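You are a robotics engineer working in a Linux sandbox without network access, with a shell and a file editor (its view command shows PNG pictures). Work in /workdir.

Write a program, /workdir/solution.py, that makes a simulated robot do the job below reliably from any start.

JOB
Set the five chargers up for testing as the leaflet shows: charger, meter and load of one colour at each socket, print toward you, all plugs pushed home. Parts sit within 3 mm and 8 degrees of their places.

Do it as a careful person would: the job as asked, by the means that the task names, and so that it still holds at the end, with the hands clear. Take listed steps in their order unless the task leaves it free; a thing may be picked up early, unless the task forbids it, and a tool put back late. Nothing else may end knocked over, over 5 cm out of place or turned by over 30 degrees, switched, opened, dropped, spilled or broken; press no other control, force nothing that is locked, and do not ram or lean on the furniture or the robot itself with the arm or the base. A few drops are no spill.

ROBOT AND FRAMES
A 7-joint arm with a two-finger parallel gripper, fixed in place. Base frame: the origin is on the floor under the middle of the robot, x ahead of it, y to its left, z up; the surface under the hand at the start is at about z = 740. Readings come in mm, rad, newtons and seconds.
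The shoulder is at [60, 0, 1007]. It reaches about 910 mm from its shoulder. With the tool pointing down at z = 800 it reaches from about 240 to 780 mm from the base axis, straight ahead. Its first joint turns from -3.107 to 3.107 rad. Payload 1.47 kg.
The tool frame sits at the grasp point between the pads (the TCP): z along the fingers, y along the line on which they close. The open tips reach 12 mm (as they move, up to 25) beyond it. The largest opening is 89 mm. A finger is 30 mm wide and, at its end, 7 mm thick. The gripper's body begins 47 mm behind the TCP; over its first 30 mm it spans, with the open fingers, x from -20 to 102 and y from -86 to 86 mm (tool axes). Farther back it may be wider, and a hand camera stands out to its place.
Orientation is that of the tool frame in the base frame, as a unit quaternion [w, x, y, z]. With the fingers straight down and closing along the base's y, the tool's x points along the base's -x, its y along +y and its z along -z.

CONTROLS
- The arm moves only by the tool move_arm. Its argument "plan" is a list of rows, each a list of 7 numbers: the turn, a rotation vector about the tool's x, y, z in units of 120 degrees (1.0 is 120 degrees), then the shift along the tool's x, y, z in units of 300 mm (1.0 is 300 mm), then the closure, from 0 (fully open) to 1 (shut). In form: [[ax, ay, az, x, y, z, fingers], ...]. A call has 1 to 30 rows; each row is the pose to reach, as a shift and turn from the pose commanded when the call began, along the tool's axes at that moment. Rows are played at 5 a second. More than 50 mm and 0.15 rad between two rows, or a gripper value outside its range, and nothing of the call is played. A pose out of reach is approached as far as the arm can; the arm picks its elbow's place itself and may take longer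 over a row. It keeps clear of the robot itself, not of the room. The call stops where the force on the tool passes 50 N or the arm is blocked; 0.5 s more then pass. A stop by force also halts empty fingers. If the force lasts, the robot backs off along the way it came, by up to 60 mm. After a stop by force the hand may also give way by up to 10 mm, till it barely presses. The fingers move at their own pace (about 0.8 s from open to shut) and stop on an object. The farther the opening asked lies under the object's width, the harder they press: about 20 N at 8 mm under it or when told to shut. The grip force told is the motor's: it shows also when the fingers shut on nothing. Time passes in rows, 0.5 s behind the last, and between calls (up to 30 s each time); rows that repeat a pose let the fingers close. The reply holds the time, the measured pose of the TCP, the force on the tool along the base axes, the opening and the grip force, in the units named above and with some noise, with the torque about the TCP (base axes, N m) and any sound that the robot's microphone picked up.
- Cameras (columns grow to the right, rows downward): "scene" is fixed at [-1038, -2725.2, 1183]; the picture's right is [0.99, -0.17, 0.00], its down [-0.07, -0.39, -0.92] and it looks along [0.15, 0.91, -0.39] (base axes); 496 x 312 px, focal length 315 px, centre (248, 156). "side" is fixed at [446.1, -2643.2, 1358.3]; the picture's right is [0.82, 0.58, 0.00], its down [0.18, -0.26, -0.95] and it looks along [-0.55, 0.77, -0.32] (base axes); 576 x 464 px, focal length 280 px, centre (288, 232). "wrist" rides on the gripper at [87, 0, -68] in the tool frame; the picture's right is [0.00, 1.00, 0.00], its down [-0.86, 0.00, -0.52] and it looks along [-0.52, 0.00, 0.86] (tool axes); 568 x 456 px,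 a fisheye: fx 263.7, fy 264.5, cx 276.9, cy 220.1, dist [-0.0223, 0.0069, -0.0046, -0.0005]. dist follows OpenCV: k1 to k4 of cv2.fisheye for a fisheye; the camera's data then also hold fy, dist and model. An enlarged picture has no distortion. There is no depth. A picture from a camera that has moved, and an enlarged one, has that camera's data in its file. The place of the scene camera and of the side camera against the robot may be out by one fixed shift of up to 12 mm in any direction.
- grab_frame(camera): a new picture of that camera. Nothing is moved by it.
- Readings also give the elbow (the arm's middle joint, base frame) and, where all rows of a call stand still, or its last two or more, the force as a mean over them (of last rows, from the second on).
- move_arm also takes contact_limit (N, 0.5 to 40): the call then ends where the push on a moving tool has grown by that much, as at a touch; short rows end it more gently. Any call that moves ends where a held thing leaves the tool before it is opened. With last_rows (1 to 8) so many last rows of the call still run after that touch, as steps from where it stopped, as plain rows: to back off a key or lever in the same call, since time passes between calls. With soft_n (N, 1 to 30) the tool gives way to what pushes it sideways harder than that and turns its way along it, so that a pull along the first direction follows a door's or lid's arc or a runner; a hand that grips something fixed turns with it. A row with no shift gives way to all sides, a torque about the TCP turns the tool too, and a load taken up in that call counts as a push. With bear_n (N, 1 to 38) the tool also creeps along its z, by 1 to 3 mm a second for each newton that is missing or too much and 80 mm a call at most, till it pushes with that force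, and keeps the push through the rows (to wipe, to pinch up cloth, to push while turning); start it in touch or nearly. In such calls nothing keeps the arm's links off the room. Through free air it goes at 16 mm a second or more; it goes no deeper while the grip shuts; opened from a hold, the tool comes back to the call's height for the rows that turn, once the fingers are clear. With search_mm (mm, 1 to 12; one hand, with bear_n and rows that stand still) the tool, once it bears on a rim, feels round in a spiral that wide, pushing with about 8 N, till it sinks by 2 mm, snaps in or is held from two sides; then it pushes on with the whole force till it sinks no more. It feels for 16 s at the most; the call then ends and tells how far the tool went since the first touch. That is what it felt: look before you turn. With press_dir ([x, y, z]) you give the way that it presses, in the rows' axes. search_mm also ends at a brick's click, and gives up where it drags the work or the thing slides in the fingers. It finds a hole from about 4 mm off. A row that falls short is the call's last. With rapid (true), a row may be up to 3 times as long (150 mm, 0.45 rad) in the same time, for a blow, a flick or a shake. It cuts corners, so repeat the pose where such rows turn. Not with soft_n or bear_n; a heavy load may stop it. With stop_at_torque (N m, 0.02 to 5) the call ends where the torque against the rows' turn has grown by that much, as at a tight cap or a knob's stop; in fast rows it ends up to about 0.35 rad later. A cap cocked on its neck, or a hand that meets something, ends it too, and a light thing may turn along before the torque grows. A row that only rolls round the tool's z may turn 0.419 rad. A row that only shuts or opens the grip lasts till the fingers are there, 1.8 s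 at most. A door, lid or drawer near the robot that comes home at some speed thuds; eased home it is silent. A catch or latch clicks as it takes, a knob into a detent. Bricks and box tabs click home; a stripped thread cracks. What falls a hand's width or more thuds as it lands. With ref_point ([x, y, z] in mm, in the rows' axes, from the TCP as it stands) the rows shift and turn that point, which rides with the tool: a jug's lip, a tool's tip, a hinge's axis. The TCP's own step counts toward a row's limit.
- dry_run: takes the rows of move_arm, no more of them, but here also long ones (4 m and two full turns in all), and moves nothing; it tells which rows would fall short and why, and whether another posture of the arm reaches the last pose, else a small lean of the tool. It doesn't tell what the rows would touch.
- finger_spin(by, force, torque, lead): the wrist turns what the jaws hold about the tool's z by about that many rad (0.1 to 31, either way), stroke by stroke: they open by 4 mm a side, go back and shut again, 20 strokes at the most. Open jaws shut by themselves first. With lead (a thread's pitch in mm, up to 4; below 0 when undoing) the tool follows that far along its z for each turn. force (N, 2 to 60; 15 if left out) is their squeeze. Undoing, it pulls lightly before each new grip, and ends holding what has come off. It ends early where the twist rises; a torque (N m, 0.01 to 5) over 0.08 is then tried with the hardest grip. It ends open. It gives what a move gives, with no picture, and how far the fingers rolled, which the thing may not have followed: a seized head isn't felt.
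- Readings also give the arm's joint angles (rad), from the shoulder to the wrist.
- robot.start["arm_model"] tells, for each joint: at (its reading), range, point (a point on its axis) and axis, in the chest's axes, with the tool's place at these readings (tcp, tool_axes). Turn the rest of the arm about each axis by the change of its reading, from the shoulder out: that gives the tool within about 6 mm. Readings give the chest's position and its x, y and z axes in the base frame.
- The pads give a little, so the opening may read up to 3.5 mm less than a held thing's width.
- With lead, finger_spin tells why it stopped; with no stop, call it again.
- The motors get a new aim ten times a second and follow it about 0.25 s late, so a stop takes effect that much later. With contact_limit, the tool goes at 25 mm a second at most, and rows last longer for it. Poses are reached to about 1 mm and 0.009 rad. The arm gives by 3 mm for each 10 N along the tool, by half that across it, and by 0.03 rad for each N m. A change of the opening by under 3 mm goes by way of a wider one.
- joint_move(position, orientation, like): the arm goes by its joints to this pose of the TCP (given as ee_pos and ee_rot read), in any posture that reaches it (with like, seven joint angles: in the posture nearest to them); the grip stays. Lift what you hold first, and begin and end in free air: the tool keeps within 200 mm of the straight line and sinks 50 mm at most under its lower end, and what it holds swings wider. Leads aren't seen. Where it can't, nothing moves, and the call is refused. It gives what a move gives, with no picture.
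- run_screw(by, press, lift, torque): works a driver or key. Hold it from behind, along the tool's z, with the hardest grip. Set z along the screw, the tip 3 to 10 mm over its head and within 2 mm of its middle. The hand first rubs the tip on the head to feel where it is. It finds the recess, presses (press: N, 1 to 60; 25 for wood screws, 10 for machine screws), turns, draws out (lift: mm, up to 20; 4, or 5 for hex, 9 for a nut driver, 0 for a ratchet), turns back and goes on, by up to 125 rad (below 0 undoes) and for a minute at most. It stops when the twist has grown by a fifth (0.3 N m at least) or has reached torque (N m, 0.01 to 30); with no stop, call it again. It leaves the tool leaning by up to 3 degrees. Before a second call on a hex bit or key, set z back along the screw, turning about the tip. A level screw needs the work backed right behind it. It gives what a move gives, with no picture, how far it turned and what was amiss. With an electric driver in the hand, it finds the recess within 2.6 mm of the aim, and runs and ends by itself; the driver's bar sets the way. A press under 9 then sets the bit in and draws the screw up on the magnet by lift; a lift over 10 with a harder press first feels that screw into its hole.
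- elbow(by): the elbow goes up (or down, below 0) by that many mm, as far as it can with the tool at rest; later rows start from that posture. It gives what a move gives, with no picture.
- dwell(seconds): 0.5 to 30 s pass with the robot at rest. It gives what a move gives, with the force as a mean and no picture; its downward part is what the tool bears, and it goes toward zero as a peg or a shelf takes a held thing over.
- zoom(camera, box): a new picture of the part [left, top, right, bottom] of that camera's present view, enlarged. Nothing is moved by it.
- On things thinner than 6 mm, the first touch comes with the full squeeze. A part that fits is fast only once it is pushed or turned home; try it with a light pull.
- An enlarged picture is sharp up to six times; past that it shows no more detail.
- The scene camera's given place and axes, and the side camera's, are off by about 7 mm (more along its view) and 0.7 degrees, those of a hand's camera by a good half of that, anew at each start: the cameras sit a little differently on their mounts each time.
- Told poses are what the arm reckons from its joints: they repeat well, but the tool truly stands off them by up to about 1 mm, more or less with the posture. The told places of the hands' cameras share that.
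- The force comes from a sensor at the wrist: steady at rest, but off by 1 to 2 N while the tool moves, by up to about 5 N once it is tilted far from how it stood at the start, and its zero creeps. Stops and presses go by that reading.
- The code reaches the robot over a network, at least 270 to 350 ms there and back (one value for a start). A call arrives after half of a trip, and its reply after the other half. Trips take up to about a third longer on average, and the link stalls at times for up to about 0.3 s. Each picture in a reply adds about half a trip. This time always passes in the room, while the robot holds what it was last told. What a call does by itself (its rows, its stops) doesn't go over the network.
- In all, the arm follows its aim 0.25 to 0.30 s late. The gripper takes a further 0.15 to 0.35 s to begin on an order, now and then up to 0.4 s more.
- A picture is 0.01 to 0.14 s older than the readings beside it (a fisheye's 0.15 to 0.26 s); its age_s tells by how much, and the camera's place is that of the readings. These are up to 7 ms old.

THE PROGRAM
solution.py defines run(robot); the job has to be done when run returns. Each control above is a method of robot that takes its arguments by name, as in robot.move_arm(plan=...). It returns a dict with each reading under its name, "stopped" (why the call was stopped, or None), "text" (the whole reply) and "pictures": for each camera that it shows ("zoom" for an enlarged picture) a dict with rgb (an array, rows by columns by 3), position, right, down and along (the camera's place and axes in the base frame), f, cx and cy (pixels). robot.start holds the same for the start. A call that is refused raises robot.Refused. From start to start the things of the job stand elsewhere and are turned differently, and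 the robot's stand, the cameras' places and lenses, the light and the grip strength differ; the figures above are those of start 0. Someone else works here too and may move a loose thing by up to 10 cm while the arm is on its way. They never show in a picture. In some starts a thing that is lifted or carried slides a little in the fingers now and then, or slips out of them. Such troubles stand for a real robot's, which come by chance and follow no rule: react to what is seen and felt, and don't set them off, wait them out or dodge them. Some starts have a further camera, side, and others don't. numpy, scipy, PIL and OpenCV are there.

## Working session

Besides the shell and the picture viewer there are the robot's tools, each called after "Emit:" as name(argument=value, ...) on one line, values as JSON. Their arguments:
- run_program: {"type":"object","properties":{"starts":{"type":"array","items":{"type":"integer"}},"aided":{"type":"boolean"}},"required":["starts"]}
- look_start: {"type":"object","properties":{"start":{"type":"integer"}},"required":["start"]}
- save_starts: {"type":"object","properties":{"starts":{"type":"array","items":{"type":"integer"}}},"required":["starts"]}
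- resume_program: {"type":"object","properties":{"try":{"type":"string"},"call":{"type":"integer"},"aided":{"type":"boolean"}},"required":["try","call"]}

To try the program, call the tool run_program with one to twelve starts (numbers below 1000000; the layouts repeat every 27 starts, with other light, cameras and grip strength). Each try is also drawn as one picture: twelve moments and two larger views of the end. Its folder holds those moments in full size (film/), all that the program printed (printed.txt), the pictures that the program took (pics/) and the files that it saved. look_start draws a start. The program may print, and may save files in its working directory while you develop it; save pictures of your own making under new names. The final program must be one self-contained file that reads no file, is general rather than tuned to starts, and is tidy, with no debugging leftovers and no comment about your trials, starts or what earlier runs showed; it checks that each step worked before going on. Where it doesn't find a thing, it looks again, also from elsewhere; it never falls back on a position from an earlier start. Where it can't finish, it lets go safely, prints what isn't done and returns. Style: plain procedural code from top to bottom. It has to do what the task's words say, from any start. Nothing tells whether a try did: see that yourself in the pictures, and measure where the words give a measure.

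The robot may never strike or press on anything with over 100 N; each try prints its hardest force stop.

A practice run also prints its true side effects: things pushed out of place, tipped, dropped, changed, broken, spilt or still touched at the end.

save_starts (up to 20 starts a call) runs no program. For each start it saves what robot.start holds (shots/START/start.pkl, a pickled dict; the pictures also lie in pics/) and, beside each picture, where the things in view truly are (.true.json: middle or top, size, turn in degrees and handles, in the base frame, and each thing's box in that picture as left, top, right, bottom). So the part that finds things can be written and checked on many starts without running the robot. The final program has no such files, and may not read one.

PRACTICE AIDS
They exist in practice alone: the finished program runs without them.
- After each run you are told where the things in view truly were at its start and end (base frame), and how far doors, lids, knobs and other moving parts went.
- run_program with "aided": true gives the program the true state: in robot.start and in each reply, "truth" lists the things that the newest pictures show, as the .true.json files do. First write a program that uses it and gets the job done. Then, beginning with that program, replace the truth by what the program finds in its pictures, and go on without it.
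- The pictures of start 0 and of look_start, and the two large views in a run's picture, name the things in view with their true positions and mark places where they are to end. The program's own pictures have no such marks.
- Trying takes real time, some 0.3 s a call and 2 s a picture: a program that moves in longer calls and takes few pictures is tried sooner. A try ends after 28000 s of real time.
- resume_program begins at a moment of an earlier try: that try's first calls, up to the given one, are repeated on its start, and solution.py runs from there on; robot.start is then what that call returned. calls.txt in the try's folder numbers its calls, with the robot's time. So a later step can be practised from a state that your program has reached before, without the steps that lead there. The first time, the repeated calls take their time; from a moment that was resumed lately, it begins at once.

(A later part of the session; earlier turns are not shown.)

```bash
cd /workdir && cat src/e_see.py src/f_find.py
```

```text
# ---------------------------------------------------------------- seeing the parts

HUES = {'red': (2, 16, 0.45), 'green': (135, 35, 0.3), 'blue': (210, 22, 0.35), 'yellow': (45, 11, 0.55)}


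def ramp(value, low, high):
    return np.clip((value - low) / (high - low), 0, 1)


def colour_maps(w, rgb):
    """For each colour, for the table and for 'dark', how well each pixel fits it, with the board taken as grey."""
    hue, saturation, value = cv2.split(cv2.cvtColor((rgb / w.grey).astype(np.float32), cv2.COLOR_RGB2HSV))

    def near(middle, spread):
        return ramp(-np.abs((hue - middle + 180) % 360 - 180), -spread - 6, -spread)

    maps = {name: near(middle, spread) * ramp(saturation, least - 0.07, least + 0.07) * ramp(value, 0.15, 0.3)
            for name, (middle, spread, least) in HUES.items()}
    creamy = near(37, 14) * ramp(saturation, 0.04, 0.07) * ramp(value, 0.6, 1.0)
    maps['white'] = ramp(-saturation, -0.21, -0.17) * np.maximum(ramp(value, 1.6, 2.0), creamy)
    maps['table'] = near(38, 8) * ramp(saturation, 0.18, 0.22) * ramp(-saturation, -0.48, -0.4)
    maps['dark'] = ramp(-value, -0.8, -0.55)
    return maps


def covered(view, shape, grow=0):
    """The pixels on which a set of boxes shows."""
    mask = np.zeros(view.rgb.shape[:2], np.uint8)
    edges = np.array([(a, b) for a in range(8) for b in range(a) if np.abs(SIGNS[a] - SIGNS[b]).sum() == 2])
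    for points in corners(shape).reshape(-1, 8, 3):
        ends = points[edges]
        points = (ends[:, :1] + np.linspace(0, 1, 9)[:, None] * (ends[:, 1:] - ends[:, :1])).reshape(-1, 3)
        points = points[(points - view.camera[:3, 3]) @ view.camera[:3, 2] > 15]
        if len(points) > 2:
            hull = cv2.convexHull(np.clip(project(view, points), -9000, 9000).astype(np.int32))
            cv2.fillConvexPoly(mask, hull, 1)
    return cv2.dilate(mask, np.ones((2 * grow + 1, 2 * grow + 1), np.uint8)) > 0


def evidence(w, view, part, near):
    """Small maps that tell how much each pixel speaks for a surface: lit or shaded paint or metal, or a screen."""
    scale = np.linalg.norm(near - view.camera[:3, 3]) / view.f[0] / 0.8
    small = SimpleNamespace(**vars(view))
    small.rgb = cv2.resize(view.rgb, None, fx=scale, fy=scale, interpolation=cv2.INTER_AREA)
    small.f, small.centre = view.f * scale, (view.centre + 0.5) * scale - 0.5
    maps = colour_maps(w, small.rgb)
    own = cv2.morphologyEx(cv2.medianBlur(maps[part.colour], 3), cv2.MORPH_CLOSE, np.ones((5, 5)))
    table = cv2.morphologyEx(maps['table'], cv2.MORPH_OPEN, np.ones((5, 5)))
    taken = np.any([covered(small, shape, 1) for shape in [hand_in(view), *loose_shapes(w, part)]], 0)
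    others = np.max([maps[name] for name in HUES if name != part.colour], 0)
    doubt = np.where(taken, 0.1, np.where(covered(small, placed(w.fixture, joined(STRIP, BLOCKS))), 0.3, 1))
    doubt, worth = doubt * (1 - 0.7 * others), np.where(taken, 0.25, 1)
    light = np.log(small.rgb.mean(2) + 20)
    ribbed = ramp(cv2.blur(np.abs(light - cv2.GaussianBlur(light, (0, 0), 1.5)), (5, 5)), 0.02, 0.06)
    foreign = np.max([maps['white'], ribbed, ~covered(small, placed(w.fixture, BOARD), 3)], 0) * (1 - table)
    lit = worth * own - 0.8 * doubt * (1 - own)
    shaded = worth * own - doubt * (1 - own) * (0.2 + 0.6 * table) if part.colour == 'white' else lit
    metal = 0.6 * worth * foreign * (1 - others) - doubt * (0.2 * (1 - foreign) + 0.5 * table)
    screen = 0.4 * worth * maps['dark'] - 0.5 * doubt * (1 - maps['dark'])
    layers = np.stack([shaded, lit, metal, metal, screen, screen]).astype(np.float32)
    small.layers = np.stack([cv2.GaussianBlur(layer, (0, 0), 1.6) for layer in layers])
    small.layers[:, [0, -1]] = small.layers[:, :, [0, -1]] = 0
    return small


def area_score(maps, model, poses):
    """How much area (square mm, a view) of fitting colour each pose of a model covers, less what doesn't fit."""
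    points = np.c_[model.patches[:, :3], np.ones(len(model.patches))].T.astype(np.float32)
    areas = model.patches[:, 3:6].T.astype(np.float32)
    upward = poses[:, 2, :3].astype(np.float32) @ unit(areas.T).T > 0.6
    layer, total = 2 * model.patches[:, 6].astype(np.int32) + upward, 0
    for view in maps:
        local = (inverse(view.camera) @ poses)[:, :3].astype(np.float32)
        x, y, z = np.swapaxes(local @ points, 0, 1)
        height, width = view.layers.shape[1:]
        column = np.clip(x / z * np.float32(view.f[0]) + np.float32(view.centre[0] + 0.5), 0, width - 1)
        row = np.clip(y / z * np.float32(view.f[1]) + np.float32(view.centre[1] + 0.5), 0, height - 1)
        seen = np.maximum(-(unit(local[:, None, :, 3]) @ local[:, :, :3])[:, 0] @ areas, 0)
        total = total + dot(seen, view.layers[layer, row.astype(np.int32), column.astype(np.int32)])
    return total / len(maps)


def climb(w, maps, model, poses, rounds, freedom=None):
    """Improve poses by random trials, each by itself, keeping the better ones; rounds are (keep, mm, rad)."""
    middle = pose([0, 0, model.height / 2])
    scores = area_score(maps, model, poses)
    for keep, reach, twist in rounds:
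        best = np.argsort(-scores)[:keep]
        poses, scores = poses[best], scores[best]
        for _ in range(4):
            steps = w.dice.normal(size=(len(poses), 10, 6)) * np.repeat([reach, twist], 3)
            steps *= w.dice.uniform(0.2, 1, steps.shape[:2] + (1,)) * (1 if freedom is None else freedom)
            trials = poses[:, None] @ middle @ nudge(steps.reshape(-1, 6)).reshape(-1, 10, 4, 4) @ inverse(middle)
            tried = area_score(maps, model, trials.reshape(-1, 4, 4)).reshape(-1, 10)
            rows, pick = np.arange(len(poses)), tried.argmax(1)
            better = tried[rows, pick] > scores
            poses[better], scores[better] = trials[rows, pick][better], tried[rows, pick][better]
    return poses[np.argsort(-scores)]


def find_edges(view, model, T, blockers, leeway):
    """Match a model's visible edges to the picture: points, their directions across, offsets (mm), strengths."""
    if not hasattr(view, 'tones'):
        view.tones = cv2.GaussianBlur(np.log(view.rgb + 20), (0, 0), 1.0)
    eye, lines = apply(inverse(T), view.camera[:3, 3]), model.lines
    ray = unit(lines[:, :3] - eye)
    across = np.cross(lines[:, 3:6], ray)
    front = np.stack([dot(ray, lines[:, 6:9]), dot(ray, lines[:, 9:12])]) < -0.02
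    keep = (front.any(0) | (lines[:, 13] != 0)) & (np.linalg.norm(across, axis=1) > 0.3)
    across, outward = unit(across), lines[:, 6:9] + lines[:, 9:12]
    side = np.where(lines[:, 13] != 0, lines[:, 13], np.sign(dot(across, outward)) * ~front.all(0))
    points = lines[:, :3] + (side * lines[:, 12])[:, None] * across
    keep &= ~hidden(eye, points + (lines[:, 13] == 0)[:, None] * outward * (lines[:, 12:13] + 0.05), model.opaque, 0.3)
    points, along, across = apply(T, points[keep]), lines[keep, 3:6] @ T[:3, :3].T, across[keep] @ T[:3, :3].T
    pixels = project(view, points)
    keep = ((pixels > 12) & (pixels < len(view.rgb) - 12)).all(1) & ~hidden(view.camera[:3, 3], points, blockers)
    points, along, across, pixels = points[keep], along[keep], across[keep], pixels[keep]
    if not len(points):
        return points, across, np.zeros(0), np.zeros(0)
    grain = 0.15
    offsets = grain * np.arange(-int(leeway / grain) - 2, int(leeway / grain) + 3)
    grid = (pixels[:, None, None] + offsets[:, None, None] * (project(view, points + across) - pixels)[:, None, None]
            + np.linspace(-1, 1, 5)[:, None] * (project(view, points + along) - pixels)[:, None, None])
    profile = sample(view.tones, np.clip(grid, 0, len(view.rgb) - 1)).mean(2)
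    slope = np.linalg.norm(profile[:, 2:] - profile[:, :-2], axis=2) / (2 * grain)
    before, here, after = slope[:, :-2], slope[:, 1:-1], slope[:, 2:]
    strength = np.where((here >= before) & (here > after), ramp(here, 0.08, 0.35), 0)
    pick = (strength * np.sqrt(here) * np.exp(-(offsets[2:-2] / leeway) ** 2 * 1.5)).argmax(1)
    at = np.arange(len(points)), pick
    bend = np.minimum(before[at] - 2 * here[at] + after[at], -1e-6)
    fine = np.clip(0.5 * (before[at] - after[at]) / bend, -0.5, 0.5)
    return points, across, offsets[2:-2][pick] + grain * fine, strength[at]


def fit_edges(views, model, T, room, leeways=(2.4, 1.6, 1.0, 0.6), stiffness=np.zeros(6)):
    """Refine a pose on the edges in the views. Returns it, with the number of edge samples found and expected."""
    first, middle = T, pose([0, 0, model.height / 2])
    close = point_gaps(T[:3, 3], room) < 110
    blockers = [joined(hand_in(view), (room[0][close], room[1][close])) for view in views]
    for leeway in leeways:
        found = [find_edges(view, model, T, shape, leeway) for view, shape in zip(views, blockers)]
        points, across, offsets, strength = map(np.concatenate, zip(*found))
        points, across = apply(inverse(T @ middle), points), across @ T[:3, :3]
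        J = np.hstack([across, np.cross(points, across) / 20])
        drift = inverse(first @ middle) @ T @ middle
        drift, step = np.r_[drift[:3, 3], 20 * rotation_vector(drift[:3, :3])], np.zeros(6)
        for spread in (leeway, leeway / 2, leeway / 3, leeway / 4):
            weights = strength / (1 + ((offsets - J @ step) / spread) ** 2) ** 2
            step = np.linalg.solve((J.T * weights) @ J + np.diag(stiffness + 0.05),
                                   (J.T * weights) @ offsets - stiffness * drift)
        T = T @ middle @ nudge([*step[:3], *step[3:] / 20]) @ inverse(middle)
    return T, (strength * ramp(-np.abs(offsets - J @ step), -0.55, -0.25)).sum(), len(offsets)


def half_turn(model, axis):
    middle = pose([0, 0, model.height / 2])
    return middle @ pose(rotation=turn(axis, 180)) @ inverse(middle)


def same_outline(model, A, B, reach=2.5):
    """Whether two poses put the body in the same place, whichever way its print faces."""
    a, b = corners(placed(A, model.body)), corners(placed(B, model.body))
    return np.linalg.norm(a[:, None] - b, axis=2).min(1).max() < reach


def recognise(w, views, part, near):
    """The best pose of a part near a point, but for the side of its print, and how well (0 to 1) its edges fit."""
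    model, room = KINDS[part.kind], obstacles(w, part)
    maps = [evidence(w, view, part, near) for view in views]
    resting = [turn(Z, heading) @ R for heading in range(0, 360, 15)
               for R in (np.eye(3), turn(X, 90), turn(X, -90), turn(Y, 90))]
    rotations = np.concatenate([np.tile(resting, (25, 1, 1)), Rotation.random(2400, w.dice).as_matrix()])
    centres = near + w.dice.normal(size=(len(rotations), 3)) * 11
    poses = pose(centres - rotations @ [0, 0, model.height / 2], rotations)
    guesses = []
    for T in climb(w, maps, model, poses, [(300, 6, 0.2), (200, 3, 0.15), (150, 2, 0.1), (120, 1, 0.05)]):
        if len(guesses) < 12 and not any(same_outline(model, T, other, 4) for other in guesses):
            guesses.append(T)

    def judged(T):
        T, found, expected = fit_edges(views, model, T, room, (3.0, 2.0, 1.2, 0.6))
        sunk = max(0, -clearance(T, model.body, room)[0] - 1.5)
        afloat = max(0, clearance(T, model.solid, room)[0] - 2.5)
        area = area_score(maps, model, T[None])[0]
        score = (found - 0.35 * expected) / len(views) + area / 25 - 3 * min(sunk, 10) - min(afloat, 10)
        return score, T, found / max(expected, 60)

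    flips = [half_turn(model, Y)] + [half_turn(model, axis) for axis in (X, Z) if part.kind == 'meter']
    ranked = sorted(map(judged, guesses), key=lambda entry: -entry[0])
    ranked += [judged(T @ flip) for _, T, _ in ranked[:3] for flip in flips]
    for attempt in range(14):
        _, T, fit = max(ranked, key=lambda entry: entry[0])
        if fit < 0.85:
            T = T @ flips[0] if fit < 0.6 and attempt % 3 == 1 else T
            ranked.append(judged(T @ nudge(w.dice.normal(size=6) * np.repeat([2.0, 0.06], 3) * w.dice.random())))
    return max(ranked, key=lambda entry: entry[0])[1:]


def showing(view, points, normals, blockers):
    """Which points of a surface a view shows."""
    eye, pixels = view.camera[:3, 3], project(view, points)
    inside = ((pixels > 3) & (pixels < np.array(view.rgb.shape[1::-1]) - 3)).all(1)
    return (inside & (dot(unit(eye - points), normals) > 0.2)
            & ~hidden(eye, points + 0.5 * normals, joined(hand_in(view), blockers)))


def paint_colour(w, views, part, T):
    """The colour that shows on a part's painted faces."""
    model, tones = KINDS[part.kind], []
    patches = model.patches[model.patches[:, 6] == PAINT]
    points, normals = apply(T, patches[:, :3]), unit(patches[:, 3:6]) @ T[:3, :3].T
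    for view in views:
        tones.append(sample(view.rgb, project(view, points))[showing(view, points, normals, obstacles(w, part))])
    maps = colour_maps(w, np.concatenate(tones + [np.zeros((1, 3))])[None])
    best = max(HUES, key=lambda name: maps[name].mean())
    return best if maps[best].mean() > 0.4 else 'white' if maps['white'].mean() > 0.15 else None


def ink(w, view, part, T):
    """What a view says of a part's -y face: above 0 where it shows the print, below 0 where it shows none."""
    model = KINDS[part.kind]
    x0, x1, z0, z1 = model.label
    xs, zs = np.meshgrid(np.arange(x0, x1, 0.4), np.arange(z0, z1, 0.4))
    points = apply(T, np.stack([xs.ravel(), np.full(xs.size, -model.body[1][0, 1]), zs.ravel()], 1))
    clear = showing(view, points, -T[:3, 1], obstacles(w, part))
    if clear.mean() < 0.7:
        return 0.0
    tones = np.log(sample(cv2.GaussianBlur(view.rgb, (0, 0), 0.7), project(view, points)) + 20)
    ground = ndimage.median_filter(tones.reshape(*xs.shape, 3), (1, 25, 1)).reshape(-1, 3)
    contrast = np.percentile(np.abs(tones - ground).max(1)[clear], 88)
    squareness = unit(points.mean(0) - view.camera[:3, 3]) @ T[:3, 1]
    return float(np.clip(1.5 * np.log(contrast / 0.085 + 1e-3), -1, 1) * ramp(squareness, 0.2, 0.55))


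def print_side(w, views, part, T):
    """How sure the views make it (1 is sure) that the print is on the -y face, or, below 0, on the other."""
    behind = T @ half_turn(KINDS[part.kind], Z)
    return sum(ink(w, view, part, T) - ink(w, view, part, behind) for view in views)

# ---------------------------------------------------------------- taking stock

WHOLE_BOARD = [(-50, y) for y in (360, 120, -120, -360)]
SURROUNDS = [(-170, 480), (60, 480), (-170, 200), (60, 0), (-170, -200), (60, -480), (-170, -480)]


def survey(w, middles, sides=(-70, 70)):
    """Wide pictures of the table around some points of the fixture's frame."""
    views = []
    for (x, y), side in itertools.product(middles, sides):
        point = apply(w.fixture, [x, y, 20])
        if any(visit(w, point, 310, bearing(w, point) + side * share, slant)
               for share, slant in ((1, 24), (0.5, 32), (0.3, 44))):
            views.append(wide_view(w))
    return views


def unobstructed(view, shapes=()):
    """Which pixels of a wide view show the scene, and neither the hand nor one of the shapes."""
    rows, columns = np.indices(view.rgb.shape[:2])
    mask = np.hypot(columns - view.centre[0], rows - view.centre[1]) < 0.98 * view.f[0]
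    for shape in shapes:
        mask &= ~covered(view, shape, 2)
    return (mask & ~covered(view, hand_in(view), 8)).astype(np.float32)


def over_table(w, view):
    """Which pixels of a wide view have the table behind them."""
    top = cv2.morphologyEx((view.maps['table'] > 0.5).astype(np.uint8), cv2.MORPH_OPEN, np.ones((5, 5)))
    board = covered(view, placed(w.fixture, BOARD), 3)
    labels = ndimage.label(top | board)[0]
    outline = np.argwhere(np.isin(labels, labels[board]))[:, ::-1].astype(np.int32)
    return cv2.fillConvexPoly(np.zeros_like(top), cv2.convexHull(outline), 1) if len(outline) else top


def board_grey(w, views):
    points = apply(w.fixture, list(itertools.product(range(-200, 100, 10), range(-380, 380, 10), [BOARD_TOP])))
    tones = []
    for view in views:
        pixels = project(view, points)
        tones.append(sample(view.rgb, pixels)[sample(unobstructed(view, [placed(w.fixture, STRIP)]), pixels) > 0.99])
    return np.median(np.concatenate(tones), 0)


def socket_colours(w, sightings):
    """Each colour's place along the strip, from the rings round the sockets."""
    fits = np.zeros((len(SOCKETS), len(COLOURS)))
    circle = turn(Z, np.arange(0, 360, 10.0)) @ X * RING_RADIUS
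    for view, rings in sightings:
        for index, _ in rings:
            tones = sample(view.rgb, project(view, apply(w.fixture, circle + [0, SOCKETS[index], STRIP_TOP])))
            maps = colour_maps(w, tones[None])
            fits[index] += [maps[colour].mean() for colour in COLOURS]
    return {COLOURS[c]: SOCKETS[s] for s, c in zip(*linear_sum_assignment(-fits))}


def find_leaflet(w, views):
    """The leaflet's boxes, from where its foot hides the table behind the board."""
    grain, best = 4.0, (0.0, None)
    xs, ys = np.arange(90, 260, grain), np.arange(-520, 520, grain)
    tables = [colour_maps(w, view.rgb)['table'] * unobstructed(view) for view in views]
    for angle in range(-20, 21, 2):
        frame = pose(rotation=turn(Z, angle))
        points = apply(frame, np.stack(np.broadcast_arrays(xs[:, None], ys, 0), -1).reshape(-1, 3))
        pixels = [project(view, apply(w.fixture, points)) for view in views]
        bare = np.max([sample(table, at) for table, at in zip(tables, pixels)], 0)
        bare = np.maximum(bare, point_gaps(points, BOARD)[:, 0] < 8).reshape(len(xs), len(ys))
        inside, around = [ndimage.uniform_filter(bare, size) * np.prod(size) for size in ((9, 105), (15, 113))]
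        score = (around - inside) / (15 * 113 - 9 * 105) - inside / (9 * 105)
        i, j = np.unravel_index(score.argmax(), score.shape)
        if score[i, j] > best[0]:
            best = (score[i, j], frame @ pose([xs[i] - 18 - LEAFLET_ROOM, ys[j], 0]))
    log('leaflet', round(float(best[0]), 2), best[1][:3, 3].round(), best[1][1, 0].round(2))
    return leaflet_shape(best[1], 210 + LEAFLET_ROOM) if best[0] > 0.25 else w.leaflet


def likeliest_place(w, views, colours, dismissed):
    """The point at which the wide views agree best on one of the colours, apart from what is known; or None."""
    axes = np.arange(-320, 260, 4.0), np.arange(-620, 620, 4.0), np.arange(6, 84, 8.0)
    if not hasattr(views[0], 'voxels'):
        points = apply(w.fixture, np.stack(np.meshgrid(*axes, indexing='ij'), -1).reshape(-1, 3))
        for view in views:
            view.voxels, view.maps = project(view, points).astype(np.float32), colour_maps(w, view.rgb)
            view.trust = ramp(-np.linalg.norm(points - view.camera[:3, 3], axis=1), -560, -380).astype(np.float32)
            view.maps['white'] *= cv2.erode(over_table(w, view), np.ones((5, 5)))
    known = [*loose_shapes(w), placed(w.fixture, w.leaflet)]
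    weights = np.array([view.trust * sample(unobstructed(view, known), view.voxels) for view in views])
    fixed, best = placed(w.fixture, joined(STRIP, w.leaflet)), (0.05, None)
    for colour in colours:
        votes = weights * [sample(cv2.dilate(view.maps[colour], np.ones((3, 3))), view.voxels) for view in views]
        votes = (votes.sum(0) - 0.8 * votes.max(0)) / np.maximum(weights.sum(0) - 0.4, 1)
        votes = ndimage.gaussian_filter(ramp(votes, 0.2, 1).reshape([len(a) for a in axes]), (1.5, 1.5, 0.7))
        cells = np.nonzero(votes > 0.02)
        points, votes = apply(w.fixture, np.column_stack([a[c] for a, c in zip(axes, cells)])), votes[cells]
        votes *= point_gaps(points, fixed).min(1) > 9
        for place in dismissed:
            votes *= np.linalg.norm(points - place, axis=1) > 32
        if len(votes) and votes.max() > best[0]:
            near = np.linalg.norm(points - points[votes.argmax()], axis=1) < 26
            best = (votes.max(), np.average(points[near], 0, votes[near] ** 2))
    return best[1]


def look_around(w, point, views, count, part=None):
    """Add close pictures of a place from directions that are far apart and little hidden."""
    room, ahead = obstacles(w, part), bearing(w, point)
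    probes = point + 9 * SIGNS
    probes = probes[point_gaps(probes, room).min(1) > 0]
    options = [(ahead + side, slant) for side in range(-180, 180, 30) for slant in (15, 42)]

    def merit(option):
        eye = (looking_pose(point, 220, *option) @ MOUNT)[:3, 3]
        spread = [np.linalg.norm(unit(eye - point) - unit(view.camera[:3, 3] - point)) for view in views]
        blocked = hidden(eye, probes, room).mean() if len(probes) else 0
        return min(spread + [0.9]) - blocked + option[1] / 200 - abs(option[0] - ahead) / 700

    while len(views) < count and options:
        option = max(options, key=merit)
        options.remove(option)
        if any(visit(w, point, distance, *option) for distance in (220, 290)):
            views.append(close_view(w, point, 62))


def middle_of(part, T=None):
    return apply(part.pose if T is None else T, [0, 0, KINDS[part.kind].height / 2])


def turned_to_print(w, views, part, T):
    """The pose with the print on its -y face, after further looks at the faces if need be; or None."""
    sureness = print_side(w, views, part, T)
    for slant, side, face in itertools.product((52, 38), (0, 30, -30), (1, -1)):
        if abs(sureness) > 0.85:
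            break
        heading = np.degrees(np.arctan2(face * T[1, 1], face * T[0, 1])) + side
        if face * T[2, 1] < 0.3 and visit(w, middle_of(part, T), 220, heading, slant):
            sureness += print_side(w, [close_view(w, middle_of(part, T), 50)], part, T)
    if abs(sureness) < 0.3:
        return None
    return T if sureness > 0 else T @ half_turn(KINDS[part.kind], Z)


def identify(w, point, views):
    """The missing part that the views show at a point, as (fit, part, pose); or None."""
    probes = point + np.concatenate([4 * SIGNS, 10 * SIGNS, 10 * SIGNS - 12 * Z])
    maps = colour_maps(w, np.array([sample(view.rgb, project(view, probes)) for view in views]))
    seen, best = {colour: maps[colour].mean() / (3 if colour == 'white' else 1) for colour in COLOURS}, None
    for part in sorted(missing_parts(w), key=lambda part: -seen[part.colour]):
        if seen[part.colour] > 0.2 * max(seen.values()) and (best is None or best[0] < 0.7):
            T, fit = recognise(w, views, part, point)
            twin = w.parts.get((part.kind, paint_colour(w, views, part, T)))
            if twin and twin.pose is None and (best is None or fit > best[0]):
                best = (fit, twin, T)
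    return best


def missing_parts(w):
    return [part for part in w.parts.values() if part.pose is None]


def examine(w, point):
    """Look closely at a place and note the missing part that is there. Tells whether there was one."""
    views = []
    for count, enough in ((3, 0.65), (5, 0.55)):
        look_around(w, point, views, count)
        found = identify(w, point, views) if len(views) > 1 else None
        if found and found[0] > enough:
            fit, part, T = found
            part.pose = turned_to_print(w, views, part, T)
            log('found', part.colour, part.kind, round(fit, 2), len(views), describe(w, part))
            return part.pose is not None
    log('nothing at', apply(inverse(w.fixture), point).round(), found and (found[0], found[1].colour, found[1].kind))
    return False


def describe(w, part):
    if part.pose is None:
        return None
    T = inverse(w.fixture) @ part.pose
    return middle_of(part, T).round().tolist(), 'z', T[:3, 2].round(2).tolist(), 'print', (-T[:3, 1]).round(2).tolist()


def take_stock(w, views):
    """Find the missing parts that some wide views show."""
    dismissed = []
    while views and missing_parts(w) and len(dismissed) < 4:
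        colours = {part.colour for part in missing_parts(w)}
        point = likeliest_place(w, views, sorted(colours - {'white'}), dismissed)
        if point is None and any(part.colour == 'white' or part.kind == 'load' for part in missing_parts(w)):
            point = likeliest_place(w, views, ['white'], dismissed)
        if point is None:
            return
        if not examine(w, point):
            dismissed.append(point)
```

```bash
cd /workdir && cat src/g_plan.py src/h_act.py src/z_main.py
```

```text
# ---------------------------------------------------------------- planning the moves

STAND_OFF = 60.0
STEEPEST = 66.0
CEILINGS = (0.8, 3.6, 5.5, 8.0, 16.0)
PLACES = {'goal': SimpleNamespace(cost=0.0, lean_weight=1.6, onward=()),
          'holder': SimpleNamespace(cost=1.5, lean_weight=0.6, onward=('goal',)),
          'flat': SimpleNamespace(cost=1.5, lean_weight=0.4, onward=('goal', 'holder'))}


@functools.cache
def grasps_of(kind):
    """The ways to hold a part, in families of one width and opening: tool poses in the part's frame, with costs."""
    model, families = KINDS[kind], []
    for zone, axis in itertools.product(range(len(model.body[0])), range(3)):
        centre, half, closing = model.body[0][zone, :3, 3], model.body[1][zone], np.eye(3)[axis]
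        u, v = np.delete(np.eye(3), axis, 0)
        face = np.array([a * u + b * v for a in np.arange(0.5 - half @ u, half @ u)
                         for b in np.arange(0.5 - half @ v, half @ v)])
        spots = np.array(list(itertools.product(range(-18, 19, 6), [0], np.arange(-22, 23, 2.0))))
        tools, costs, headings = [], [], []
        for heading, (sign, angle) in enumerate(itertools.product((1, -1), range(0, 360, 10))):
            ahead = turn(closing, angle) @ v
            R = np.column_stack([np.cross(sign * closing, ahead), sign * closing, ahead])
            local = face @ R - spots[:, None]
            touch = (np.abs(local[..., 0]) < 15) & (local[..., 2] < -0.5) & (local[..., 2] > -37)
            area = touch.sum(1)
            middle = centre + touch @ face / np.maximum(area, 1)[:, None]
            cost = (3 * (1 - ramp(area, 60, min(520, 0.9 * len(face)))) ** 2 + 0.06 * np.hypot(*middle.T[:2])
                    + 0.01 * np.abs(middle[:, 2] - 0.6 * model.height) + 0.02 * np.abs(spots[:, 0]) + 0.5 * (axis > 0))
            tools.append(pose(centre + (spots - fingertip(2 * half[axis]) * Z) @ R.T, R)[area > 70])
            costs.append(cost[area > 70])
            headings.append(np.full(len(costs[-1]), heading))
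        tools, costs, headings = map(np.concatenate, (tools, costs, headings))
        rest = tuple(np.delete(array, zone, 0) for array in model.solid)
        free = ((clearance(tools, hand(2 * half[axis]), rest, 1) > 0.45)
                & (clearance(tools, PALM, model.solid, 9) > 8))
        families += [SimpleNamespace(width=2 * half[axis], opening=2 * half[axis] + slack, tools=tools[free],
                                     costs=costs[free] + extra, headings=headings[free])
                     for slack, extra in ((14, 0.0), (7, 0.8)) if free.any()]
    return families


def swept(shape, distance):
    """Boxes of the hand, drawn out backward along the tool."""
    return shifted(shape[0], -distance / 2 * Z), shape[1] + distance / 2 * Z


def with_hand_cost(cost, tools, family, room, lean_weight, ceiling):
    """Costs raised by each tool pose's lean and nearness to the room; infinite over the ceiling or without room."""
    lean = np.degrees(np.arccos(np.clip(-tools[:, 2, 2], -1, 1)))
    cost = cost + np.where(lean < STEEPEST, lean_weight * (lean / 60) ** 2, np.inf)
    for shape, least, roomy in ((fingers(family.width), 1.3, 3.0), (swept(fingers(family.opening), STAND_OFF), 1.3, 4.0),
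                                (swept(joined(PALM, CAMERA), STAND_OFF), 6.0, 16.0)):
        alive = cost < ceiling
        gaps = clearance(tools[alive], shape, room, roomy)
        cost[alive] += np.where(gaps < least, np.inf, 0.5 * ((roomy - gaps) / (roomy - least)) ** 2)
    return np.where(cost < ceiling, cost, np.inf)


def cheapest(costs, labels, count):
    """The indices of the cheapest few finite entries of each label."""
    order = np.lexsort((costs, labels))
    rank = np.arange(len(order)) - np.searchsorted(labels[order], labels[order])
    return order[(rank < count) & np.isfinite(costs[order])]


def goal_of(w, part):
    below = sum(KINDS[kind].height for kind in itertools.takewhile(lambda kind: kind != part.kind, KINDS))
    return w.fixture @ pose([0, w.sockets[part.colour], STRIP_TOP + below], FACING)


def places_for(w, part, T, sort):
    """Poses at which a part, now at T, may be put: its 'goal', the free 'holder's, or free spots to lie 'flat'."""
    model = KINDS[part.kind]
    if sort == 'goal':
        return goal_of(w, part)[None]
    if sort == 'holder':
        kinds = ['charger'] if part.kind == 'charger' else ['meter', 'load']
        poses = [w.fixture @ pose([x, y, HOLDER_SIZE[kind][2]], turn(Z, heading))
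                 for kind in kinds for x, y in HOLDERS[kind] for heading in (-90, 90)]
        room = joined(placed(w.fixture, w.leaflet), *loose_shapes(w, part))
        poses = [P for P in poses if clearance(P, model.solid, room)[0] > 4 and (w.held or apart(P, T)[0] > 10)]
    else:
        room, spots = obstacles(w, part), []
        points = apply(w.fixture, list(itertools.product(range(-170, 71, 10), range(-360, 361, 10), [BOARD_TOP])))
        space = point_gaps(points, (room[0][2:], room[1][2:])).min(1)
        merit = np.minimum(space, 60) - 0.06 * np.abs(np.linalg.norm((points - w.shoulder)[:, :2], axis=1) - 470)
        for index in np.argsort(-merit):
            if space[index] > 42 and len(spots) < 4 and all(np.linalg.norm(points[index] - s) > 90 for s in spots):
                spots.append(points[index])
        lying = [w.fixture[:3, :3] @ turn(Z, heading) @ turn(X, roll) for heading in range(0, 360, 30) for roll in (90, -90)]
        poses = [pose(spot + model.body[1][0, 1] * Z - R @ Z * (model.height - model.plug) / 2, R)
                 for spot in spots for R in lying]
    return np.array(poses)


def posture_to_take(w, tool, room):
    return best_posture(w, np.array([backed(tool, STAND_OFF), tool, raised(tool, STAND_OFF)]), room)


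def posture_to_put(w, tool, room):
    return best_posture(w, np.array([raised(tool, STAND_OFF), tool, backed(tool, STAND_OFF)]), room)


def best_move(w, part, T, sorts, ceiling, held=None):
    """The cheapest grasp and place with which a part at T gets on toward its goal; or None.

    A place other than the goal counts only if the part can go on from there, with the whole cost under the ceiling.
    `held` is a family of just the grasp that has been made.
    """
    room, options = obstacles(w, part), []
    places = {sort: places_for(w, part, T, sort) for sort in sorts if PLACES[sort].cost < ceiling}
    for family in [held] if held else grasps_of(part.kind):
        costs = family.costs + part.failures * 0.4 * w.dice.random(72)[family.headings]
        costs = costs if held else with_hand_cost(costs, T @ family.tools, family, room, 0.5, ceiling)
        keep = cheapest(costs, family.headings, 14)
        for sort, poses in places.items():
            if len(poses) and len(keep):
                effort = PLACES[sort].cost + (sort != 'goal') * np.linalg.norm(poses[:, :3, 3] - T[:3, 3], axis=1) / 900
                effort += 0.2 * (poses[:, 2, 1] > 0.5)
                total = with_hand_cost((effort[:, None] + costs[keep]).ravel(),
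                                       (poses[:, None] @ family.tools[keep]).reshape(-1, 4, 4),
                                       family, room, PLACES[sort].lean_weight, ceiling).reshape(len(poses), -1)
                options += [(row[i], family, keep[i], sort, n) for n, row in enumerate(total)
                            for i in cheapest(row, family.headings[keep], 1)]
    out_of_reach, dead_ends = set(), set()
    for cost, family, index, sort, n in sorted(options, key=lambda option: option[0]):
        grasp, place, key = family.tools[index], places[sort][n], (id(family), family.headings[index])
        if key in out_of_reach or (sort, n) in dead_ends or len(dead_ends) > 3 * ceiling:
            continue
        if not held and posture_to_take(w, T @ grasp, room) is None:
            out_of_reach.add(key)
        elif posture_to_put(w, place @ grasp, room) is not None:
            onward, left = PLACES[sort].onward, ceiling - cost
            if not onward or any(best_move(w, part, place, onward, top) for top in sorted({min(0.8, left), left})):
                return SimpleNamespace(part=part, cost=cost, family=family, grasp=grasp, sort=sort, place=place)
            dead_ends.add((sort, n))
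    return None


def lying_on(w, part):
    """The other parts that would be lifted along with a part."""
    above = raised(part.pose, np.array([8.0, 20.0, 35.0, 50.0]))
    return [other for other in w.parts.values() if other is not part and other.pose is not None and not other.done
            and clearance(above, KINDS[part.kind].solid, placed(other.pose, KINDS[other.kind].solid)).min() < -2.5]


def next_move(w, due):
    """A move that brings one of the parts that are due on, or else one that clears a neighbour out of its way."""
    due = sorted(due, key=lambda part: (part.failures, -part.moves))
    for ceiling, part in itertools.product(CEILINGS, due):
        for sorts in [('goal', 'holder')] + [('flat',)] * (ceiling > 5):
            plan = None if lying_on(w, part) else best_move(w, part, part.pose, sorts, ceiling)
            if plan:
                return plan
    for part in due:
        others = [other for other in w.parts.values() if other.pose is not None and not other.done and other is not part]
        others = sorted(others, key=lambda other: np.linalg.norm(middle_of(other) - middle_of(part)))
        for other in lying_on(w, part) or [other for other in others[:3] if other.moves < 3]:
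            plan = best_move(w, other, other.pose, ('holder', 'flat'), CEILINGS[-1])
            if plan:
                return plan
    return None

# ---------------------------------------------------------------- handling the parts

def second_look(w, part):
    """From just before the grasp, make sure that a part is still where it was seen, and refine its pose."""
    note(w, w.robot.dwell(seconds=0.5))
    view = close_view(w, middle_of(part), 50)
    T, found, expected = fit_edges([view], KINDS[part.kind], part.pose, obstacles(w, part), stiffness=np.full(6, 3.0))
    distance, angle = apart(T, part.pose)
    log('  second look', round(found / max(expected, 1), 2), expected, round(distance, 1), round(angle, 1))
    if found < 0.45 * max(expected, 30) or distance > 4 or angle > 6:
        lose(w, part)
        raise Trouble(f'the {name(part)} is not where it was')
    part.pose = T


def lose(w, part):
    part.last_seen, part.pose = middle_of(part, w.tool @ w.grip if part is w.held else part.pose), None


def take(w, plan):
    """Grasp a part as planned and lift it."""
    part, family = plan.part, plan.family
    set_opening(w, family.opening)
    if not travel(w, posture_to_take(w, part.pose @ plan.grasp, obstacles(w, part))):
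        raise Trouble(f'no clear way to the {name(part)}')
    second_look(w, part)
    tool = part.pose @ plan.grasp
    try:
        reach(w, backed(tool, 45), 0.8)
        w.retreat = w.tool
        reach(w, tool, 0.8, contact_limit=5.0)
        set_opening(w, 0)
        if abs(w.opening - family.width) > 2.5:
            raise Trouble(f'the grip on the {name(part)} is {w.opening:.1f} mm wide, not {family.width:.0f}')
    except Trouble:
        lose(w, part)
        set_opening(w, family.opening)
        raise
    log('  gripped', round(w.opening, 1), round(w.squeeze), w.force.round(1))
    w.held, w.grip, w.width, w.retreat = part, inverse(plan.grasp), family.width, None
    part.moves += 1
    stopped = move(w, raised(w.tool, 25), contact_limit=12.0) or move(w, raised(w.tool, STAND_OFF - 25))
    if stopped:
        raise Trouble(f'lifting the {name(part)} was stopped: {stopped}')


def check_grip(w):
    """Measure how the part sits in the fingers. Returns how far that is from what was thought (mm, degrees)."""
    part, model, room = w.held, KINDS[w.held.kind], obstacles(w)
    view = close_view(w, middle_of(part, w.tool @ w.grip), 45)
    closing = np.abs(w.grip[1, :3]).round()
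    stiffness = np.r_[np.full(3, 0.2), np.where(closing, 0.2, 1000)]

    def judged(T):
        T, found, expected = fit_edges([view], model, T, room, stiffness=stiffness)
        return found / max(expected, 40), inverse(view.tool) @ T

    fit, grip = judged(view.tool @ w.grip)
    if fit < 0.7:
        freedom, middle = np.r_[1 - closing, closing], pose([0, 0, model.height / 2])
        steps = w.dice.normal(size=(200, 6)) * np.repeat([7, 0.25], 3) * freedom
        poses = climb(w, [evidence(w, view, part, middle_of(part, view.tool @ w.grip))], model,
                      view.tool @ w.grip @ middle @ nudge(steps) @ inverse(middle), [(40, 3, 0.1), (24, 1, 0.05)], freedom)
        fit, grip = max([(fit + 0.04, grip)] + [judged(T) for T in poses], key=lambda entry: entry[0])
    step = inverse(w.grip) @ grip
    log('  in hand', round(fit, 2), step[:3, 3].round(2), np.degrees(rotation_vector(step[:3, :3])).round(1),
        'ink', round(print_side(w, [view], part, view.tool @ grip), 1))
    if fit < 0.4:
        return 0.0, 0.0
    grip[1, 3] = w.grip[1, 3]
    change, w.grip = apart(grip, w.grip), grip
    return change


def is_due(w, part):
    """Whether a part's turn has come: all parts of the earlier kinds are in."""
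    earlier = list(KINDS)[:list(KINDS).index(part.kind)]
    return not part.done and all(other.done for other in w.parts.values() if other.kind in earlier)


def carry(w, plan):
    """Bring the held part over its place, choosing another place where the grip no longer suits. Returns the plan."""
    part = w.held
    for _ in range(4):
        room, tool = obstacles(w), plan.place @ inverse(w.grip)
        held = SimpleNamespace(width=w.width, opening=plan.family.opening, tools=inverse(w.grip)[None],
                               costs=np.zeros(1), headings=np.zeros(1, int))
        fits = (clearance(tool, fingers(w.width), room)[0] > 0.3 and clearance(tool, fingers(held.opening), room)[0] > 0
                and clearance(tool, joined(PALM, CAMERA), room)[0] > 3)
        q = posture_to_put(w, tool, room) if fits else None
        if q is None:
            sorts = [sort for sort in PLACES if sort != 'goal' or is_due(w, part)]
            plan = next(filter(None, (best_move(w, part, w.tool @ w.grip, [sort], CEILINGS[-1], held)
                                      for sort in sorts)), None)
            if plan is None:
                break
            continue
        if not travel(w, q):
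            break
        reach(w, raised(tool, KINDS[part.kind].plug + 18), 1.0)
        distance, angle = check_grip(w)
        if distance < 1.5 and angle < 2:
            return plan
        reach(w, raised(w.tool, 25), 2.0)
    raise Trouble(f'the {name(part)} could not be brought to a place')


def height_over(w, place):
    return (w.tool @ w.grip)[2, 3] - place[2, 3]


def press(w, force, **options):
    """Push the held part straight down. Tells whether it was heard to snap in."""
    down = (w.tool[:3, :3].T @ -Z).tolist()
    move(w, w.tool, rest=8, bear_n=force, press_dir=down, **options)
    log('  press', force, options, w.force.round(1), w.reply['text'][-200:].replace('\n', ' | '))
    return 'snap' in w.reply['text']


def insert(w, place, home):
    """Lower the held part's plug into a socket or a holder, and push it home if asked."""
    model = KINDS[w.held.kind]
    reach(w, raised(place @ inverse(w.grip), model.plug + 3), 0.2)
    stopped = move(w, raised(w.tool, (4.5 if home else -1) - height_over(w, place)), pace=3.0, contact_limit=7.0)
    log('  lowered', round(height_over(w, place), 1), w.force.round(1), stopped)
    if height_over(w, place) > model.plug - 3:
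        press(w, 10.0, search_mm=3.0)
        log('  searched', round(height_over(w, place), 1), (inverse(place) @ w.tool @ w.grip)[:3, 3].round(1))
    if height_over(w, place) > model.plug - 3:
        raise Trouble(f'the plug of the {name(w.held)} did not go in')
    if home:
        snapped = press(w, model.push)
        log('  home', snapped, (inverse(place) @ w.tool @ w.grip)[:3, 3].round(1))


def put(w, plan):
    """Put the held part in its place and let go."""
    part = w.held
    if plan.sort == 'flat':
        reach(w, raised(plan.place @ inverse(w.grip), 4), 0.5)
        move(w, raised(w.tool, -6), pace=2.0, contact_limit=3.0)
    else:
        insert(w, plan.place, plan.sort == 'goal')
    if w.force[2] > 4:
        move(w, raised(w.tool, (w.force[2] - 2) / 3))
    part.pose, part.done, w.held = plan.place, plan.sort == 'goal', None
    set_opening(w, plan.family.opening)
    reach(w, backed(w.tool, STAND_OFF), 3.0)


# ---------------------------------------------------------------- the job

def new_world(robot):
    start = robot.start
    w = SimpleNamespace(robot=robot, arm={key: np.array(value) for key, value in start['arm_model'].items()},
                        chest=np.array(start['chest position']), mount=MOUNT, table=740.0, fixture=None,
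                        closure=0.0, held=None, grip=None, width=None, retreat=None,
                        leaflet=leaflet_shape(pose([105, 0, 0]), 380), dice=np.random.default_rng(0))
    w.parts = {(kind, colour): SimpleNamespace(kind=kind, colour=colour, pose=None, last_seen=None, done=False,
                                               moves=0, failures=0) for kind in KINDS for colour in COLOURS}
    w.shoulder = w.chest + w.arm['point'][0]
    note(w, start)
    w.wide = view_of(w, start['pictures']['wrist'])
    return w


def find_missing(w):
    """Look for the parts whose places are not known: where they were last, round there, then all over."""
    if missing_parts(w):
        set_opening(w, FULL_OPENING)
    for part in missing_parts(w):
        if part.pose is None and part.last_seen is not None:
            x, y, _ = apply(inverse(w.fixture), part.last_seen)
            take_stock(w, survey(w, [(x, y)], (-100, 0, 100)))
    for middles, sides in ((WHOLE_BOARD, (-70, 70)), (WHOLE_BOARD + SURROUNDS, (-110, 0, 110))):
        if missing_parts(w):
            take_stock(w, survey(w, middles, sides))


def recover(w):
    """After a step that failed, get the hand into free air."""
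    if w.held and w.opening < w.width - 4:
        lose(w, w.held)
        w.held = None
    move(w, raised(w.tool, 30) if w.retreat is None else w.retreat)
    w.retreat = None


def get_bearings(w):
    sightings = find_strip(w)
    views = survey(w, WHOLE_BOARD)
    w.grey = board_grey(w, views)
    w.sockets, w.leaflet = socket_colours(w, sightings), find_leaflet(w, views)
    take_stock(w, views)


def install(w, kind):
    plan = None
    for _ in range(40):
        due = [part for part in w.parts.values() if part.kind == kind and not part.done and part.failures < 6]
        if not due and not w.held:
            return
        try:
            if not w.held:
                find_missing(w)
                plan = next_move(w, [part for part in due if part.pose is not None])
                if plan is None:
                    return
                log(round(w.reply['t']), name(plan.part), '->', plan.sort, 'cost %.1f' % plan.cost, plan.family.width, plan.family.opening,
                    [round(np.degrees(np.arccos(np.clip(-(T @ plan.grasp)[2, 2], -1, 1)))) for T in (plan.part.pose, plan.place)])
                take(w, plan)
            plan = carry(w, plan)
            put(w, plan)
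        except Trouble as trouble:
            print('TROUBLE', trouble)
            if plan:
                plan.part.failures += 1
            recover(w)


def run(robot):
    w = new_world(robot)
    get_bearings(w)
    for kind in KINDS:
        install(w, kind)
    print('not done:', [name(part) for part in w.parts.values() if not part.done])
```

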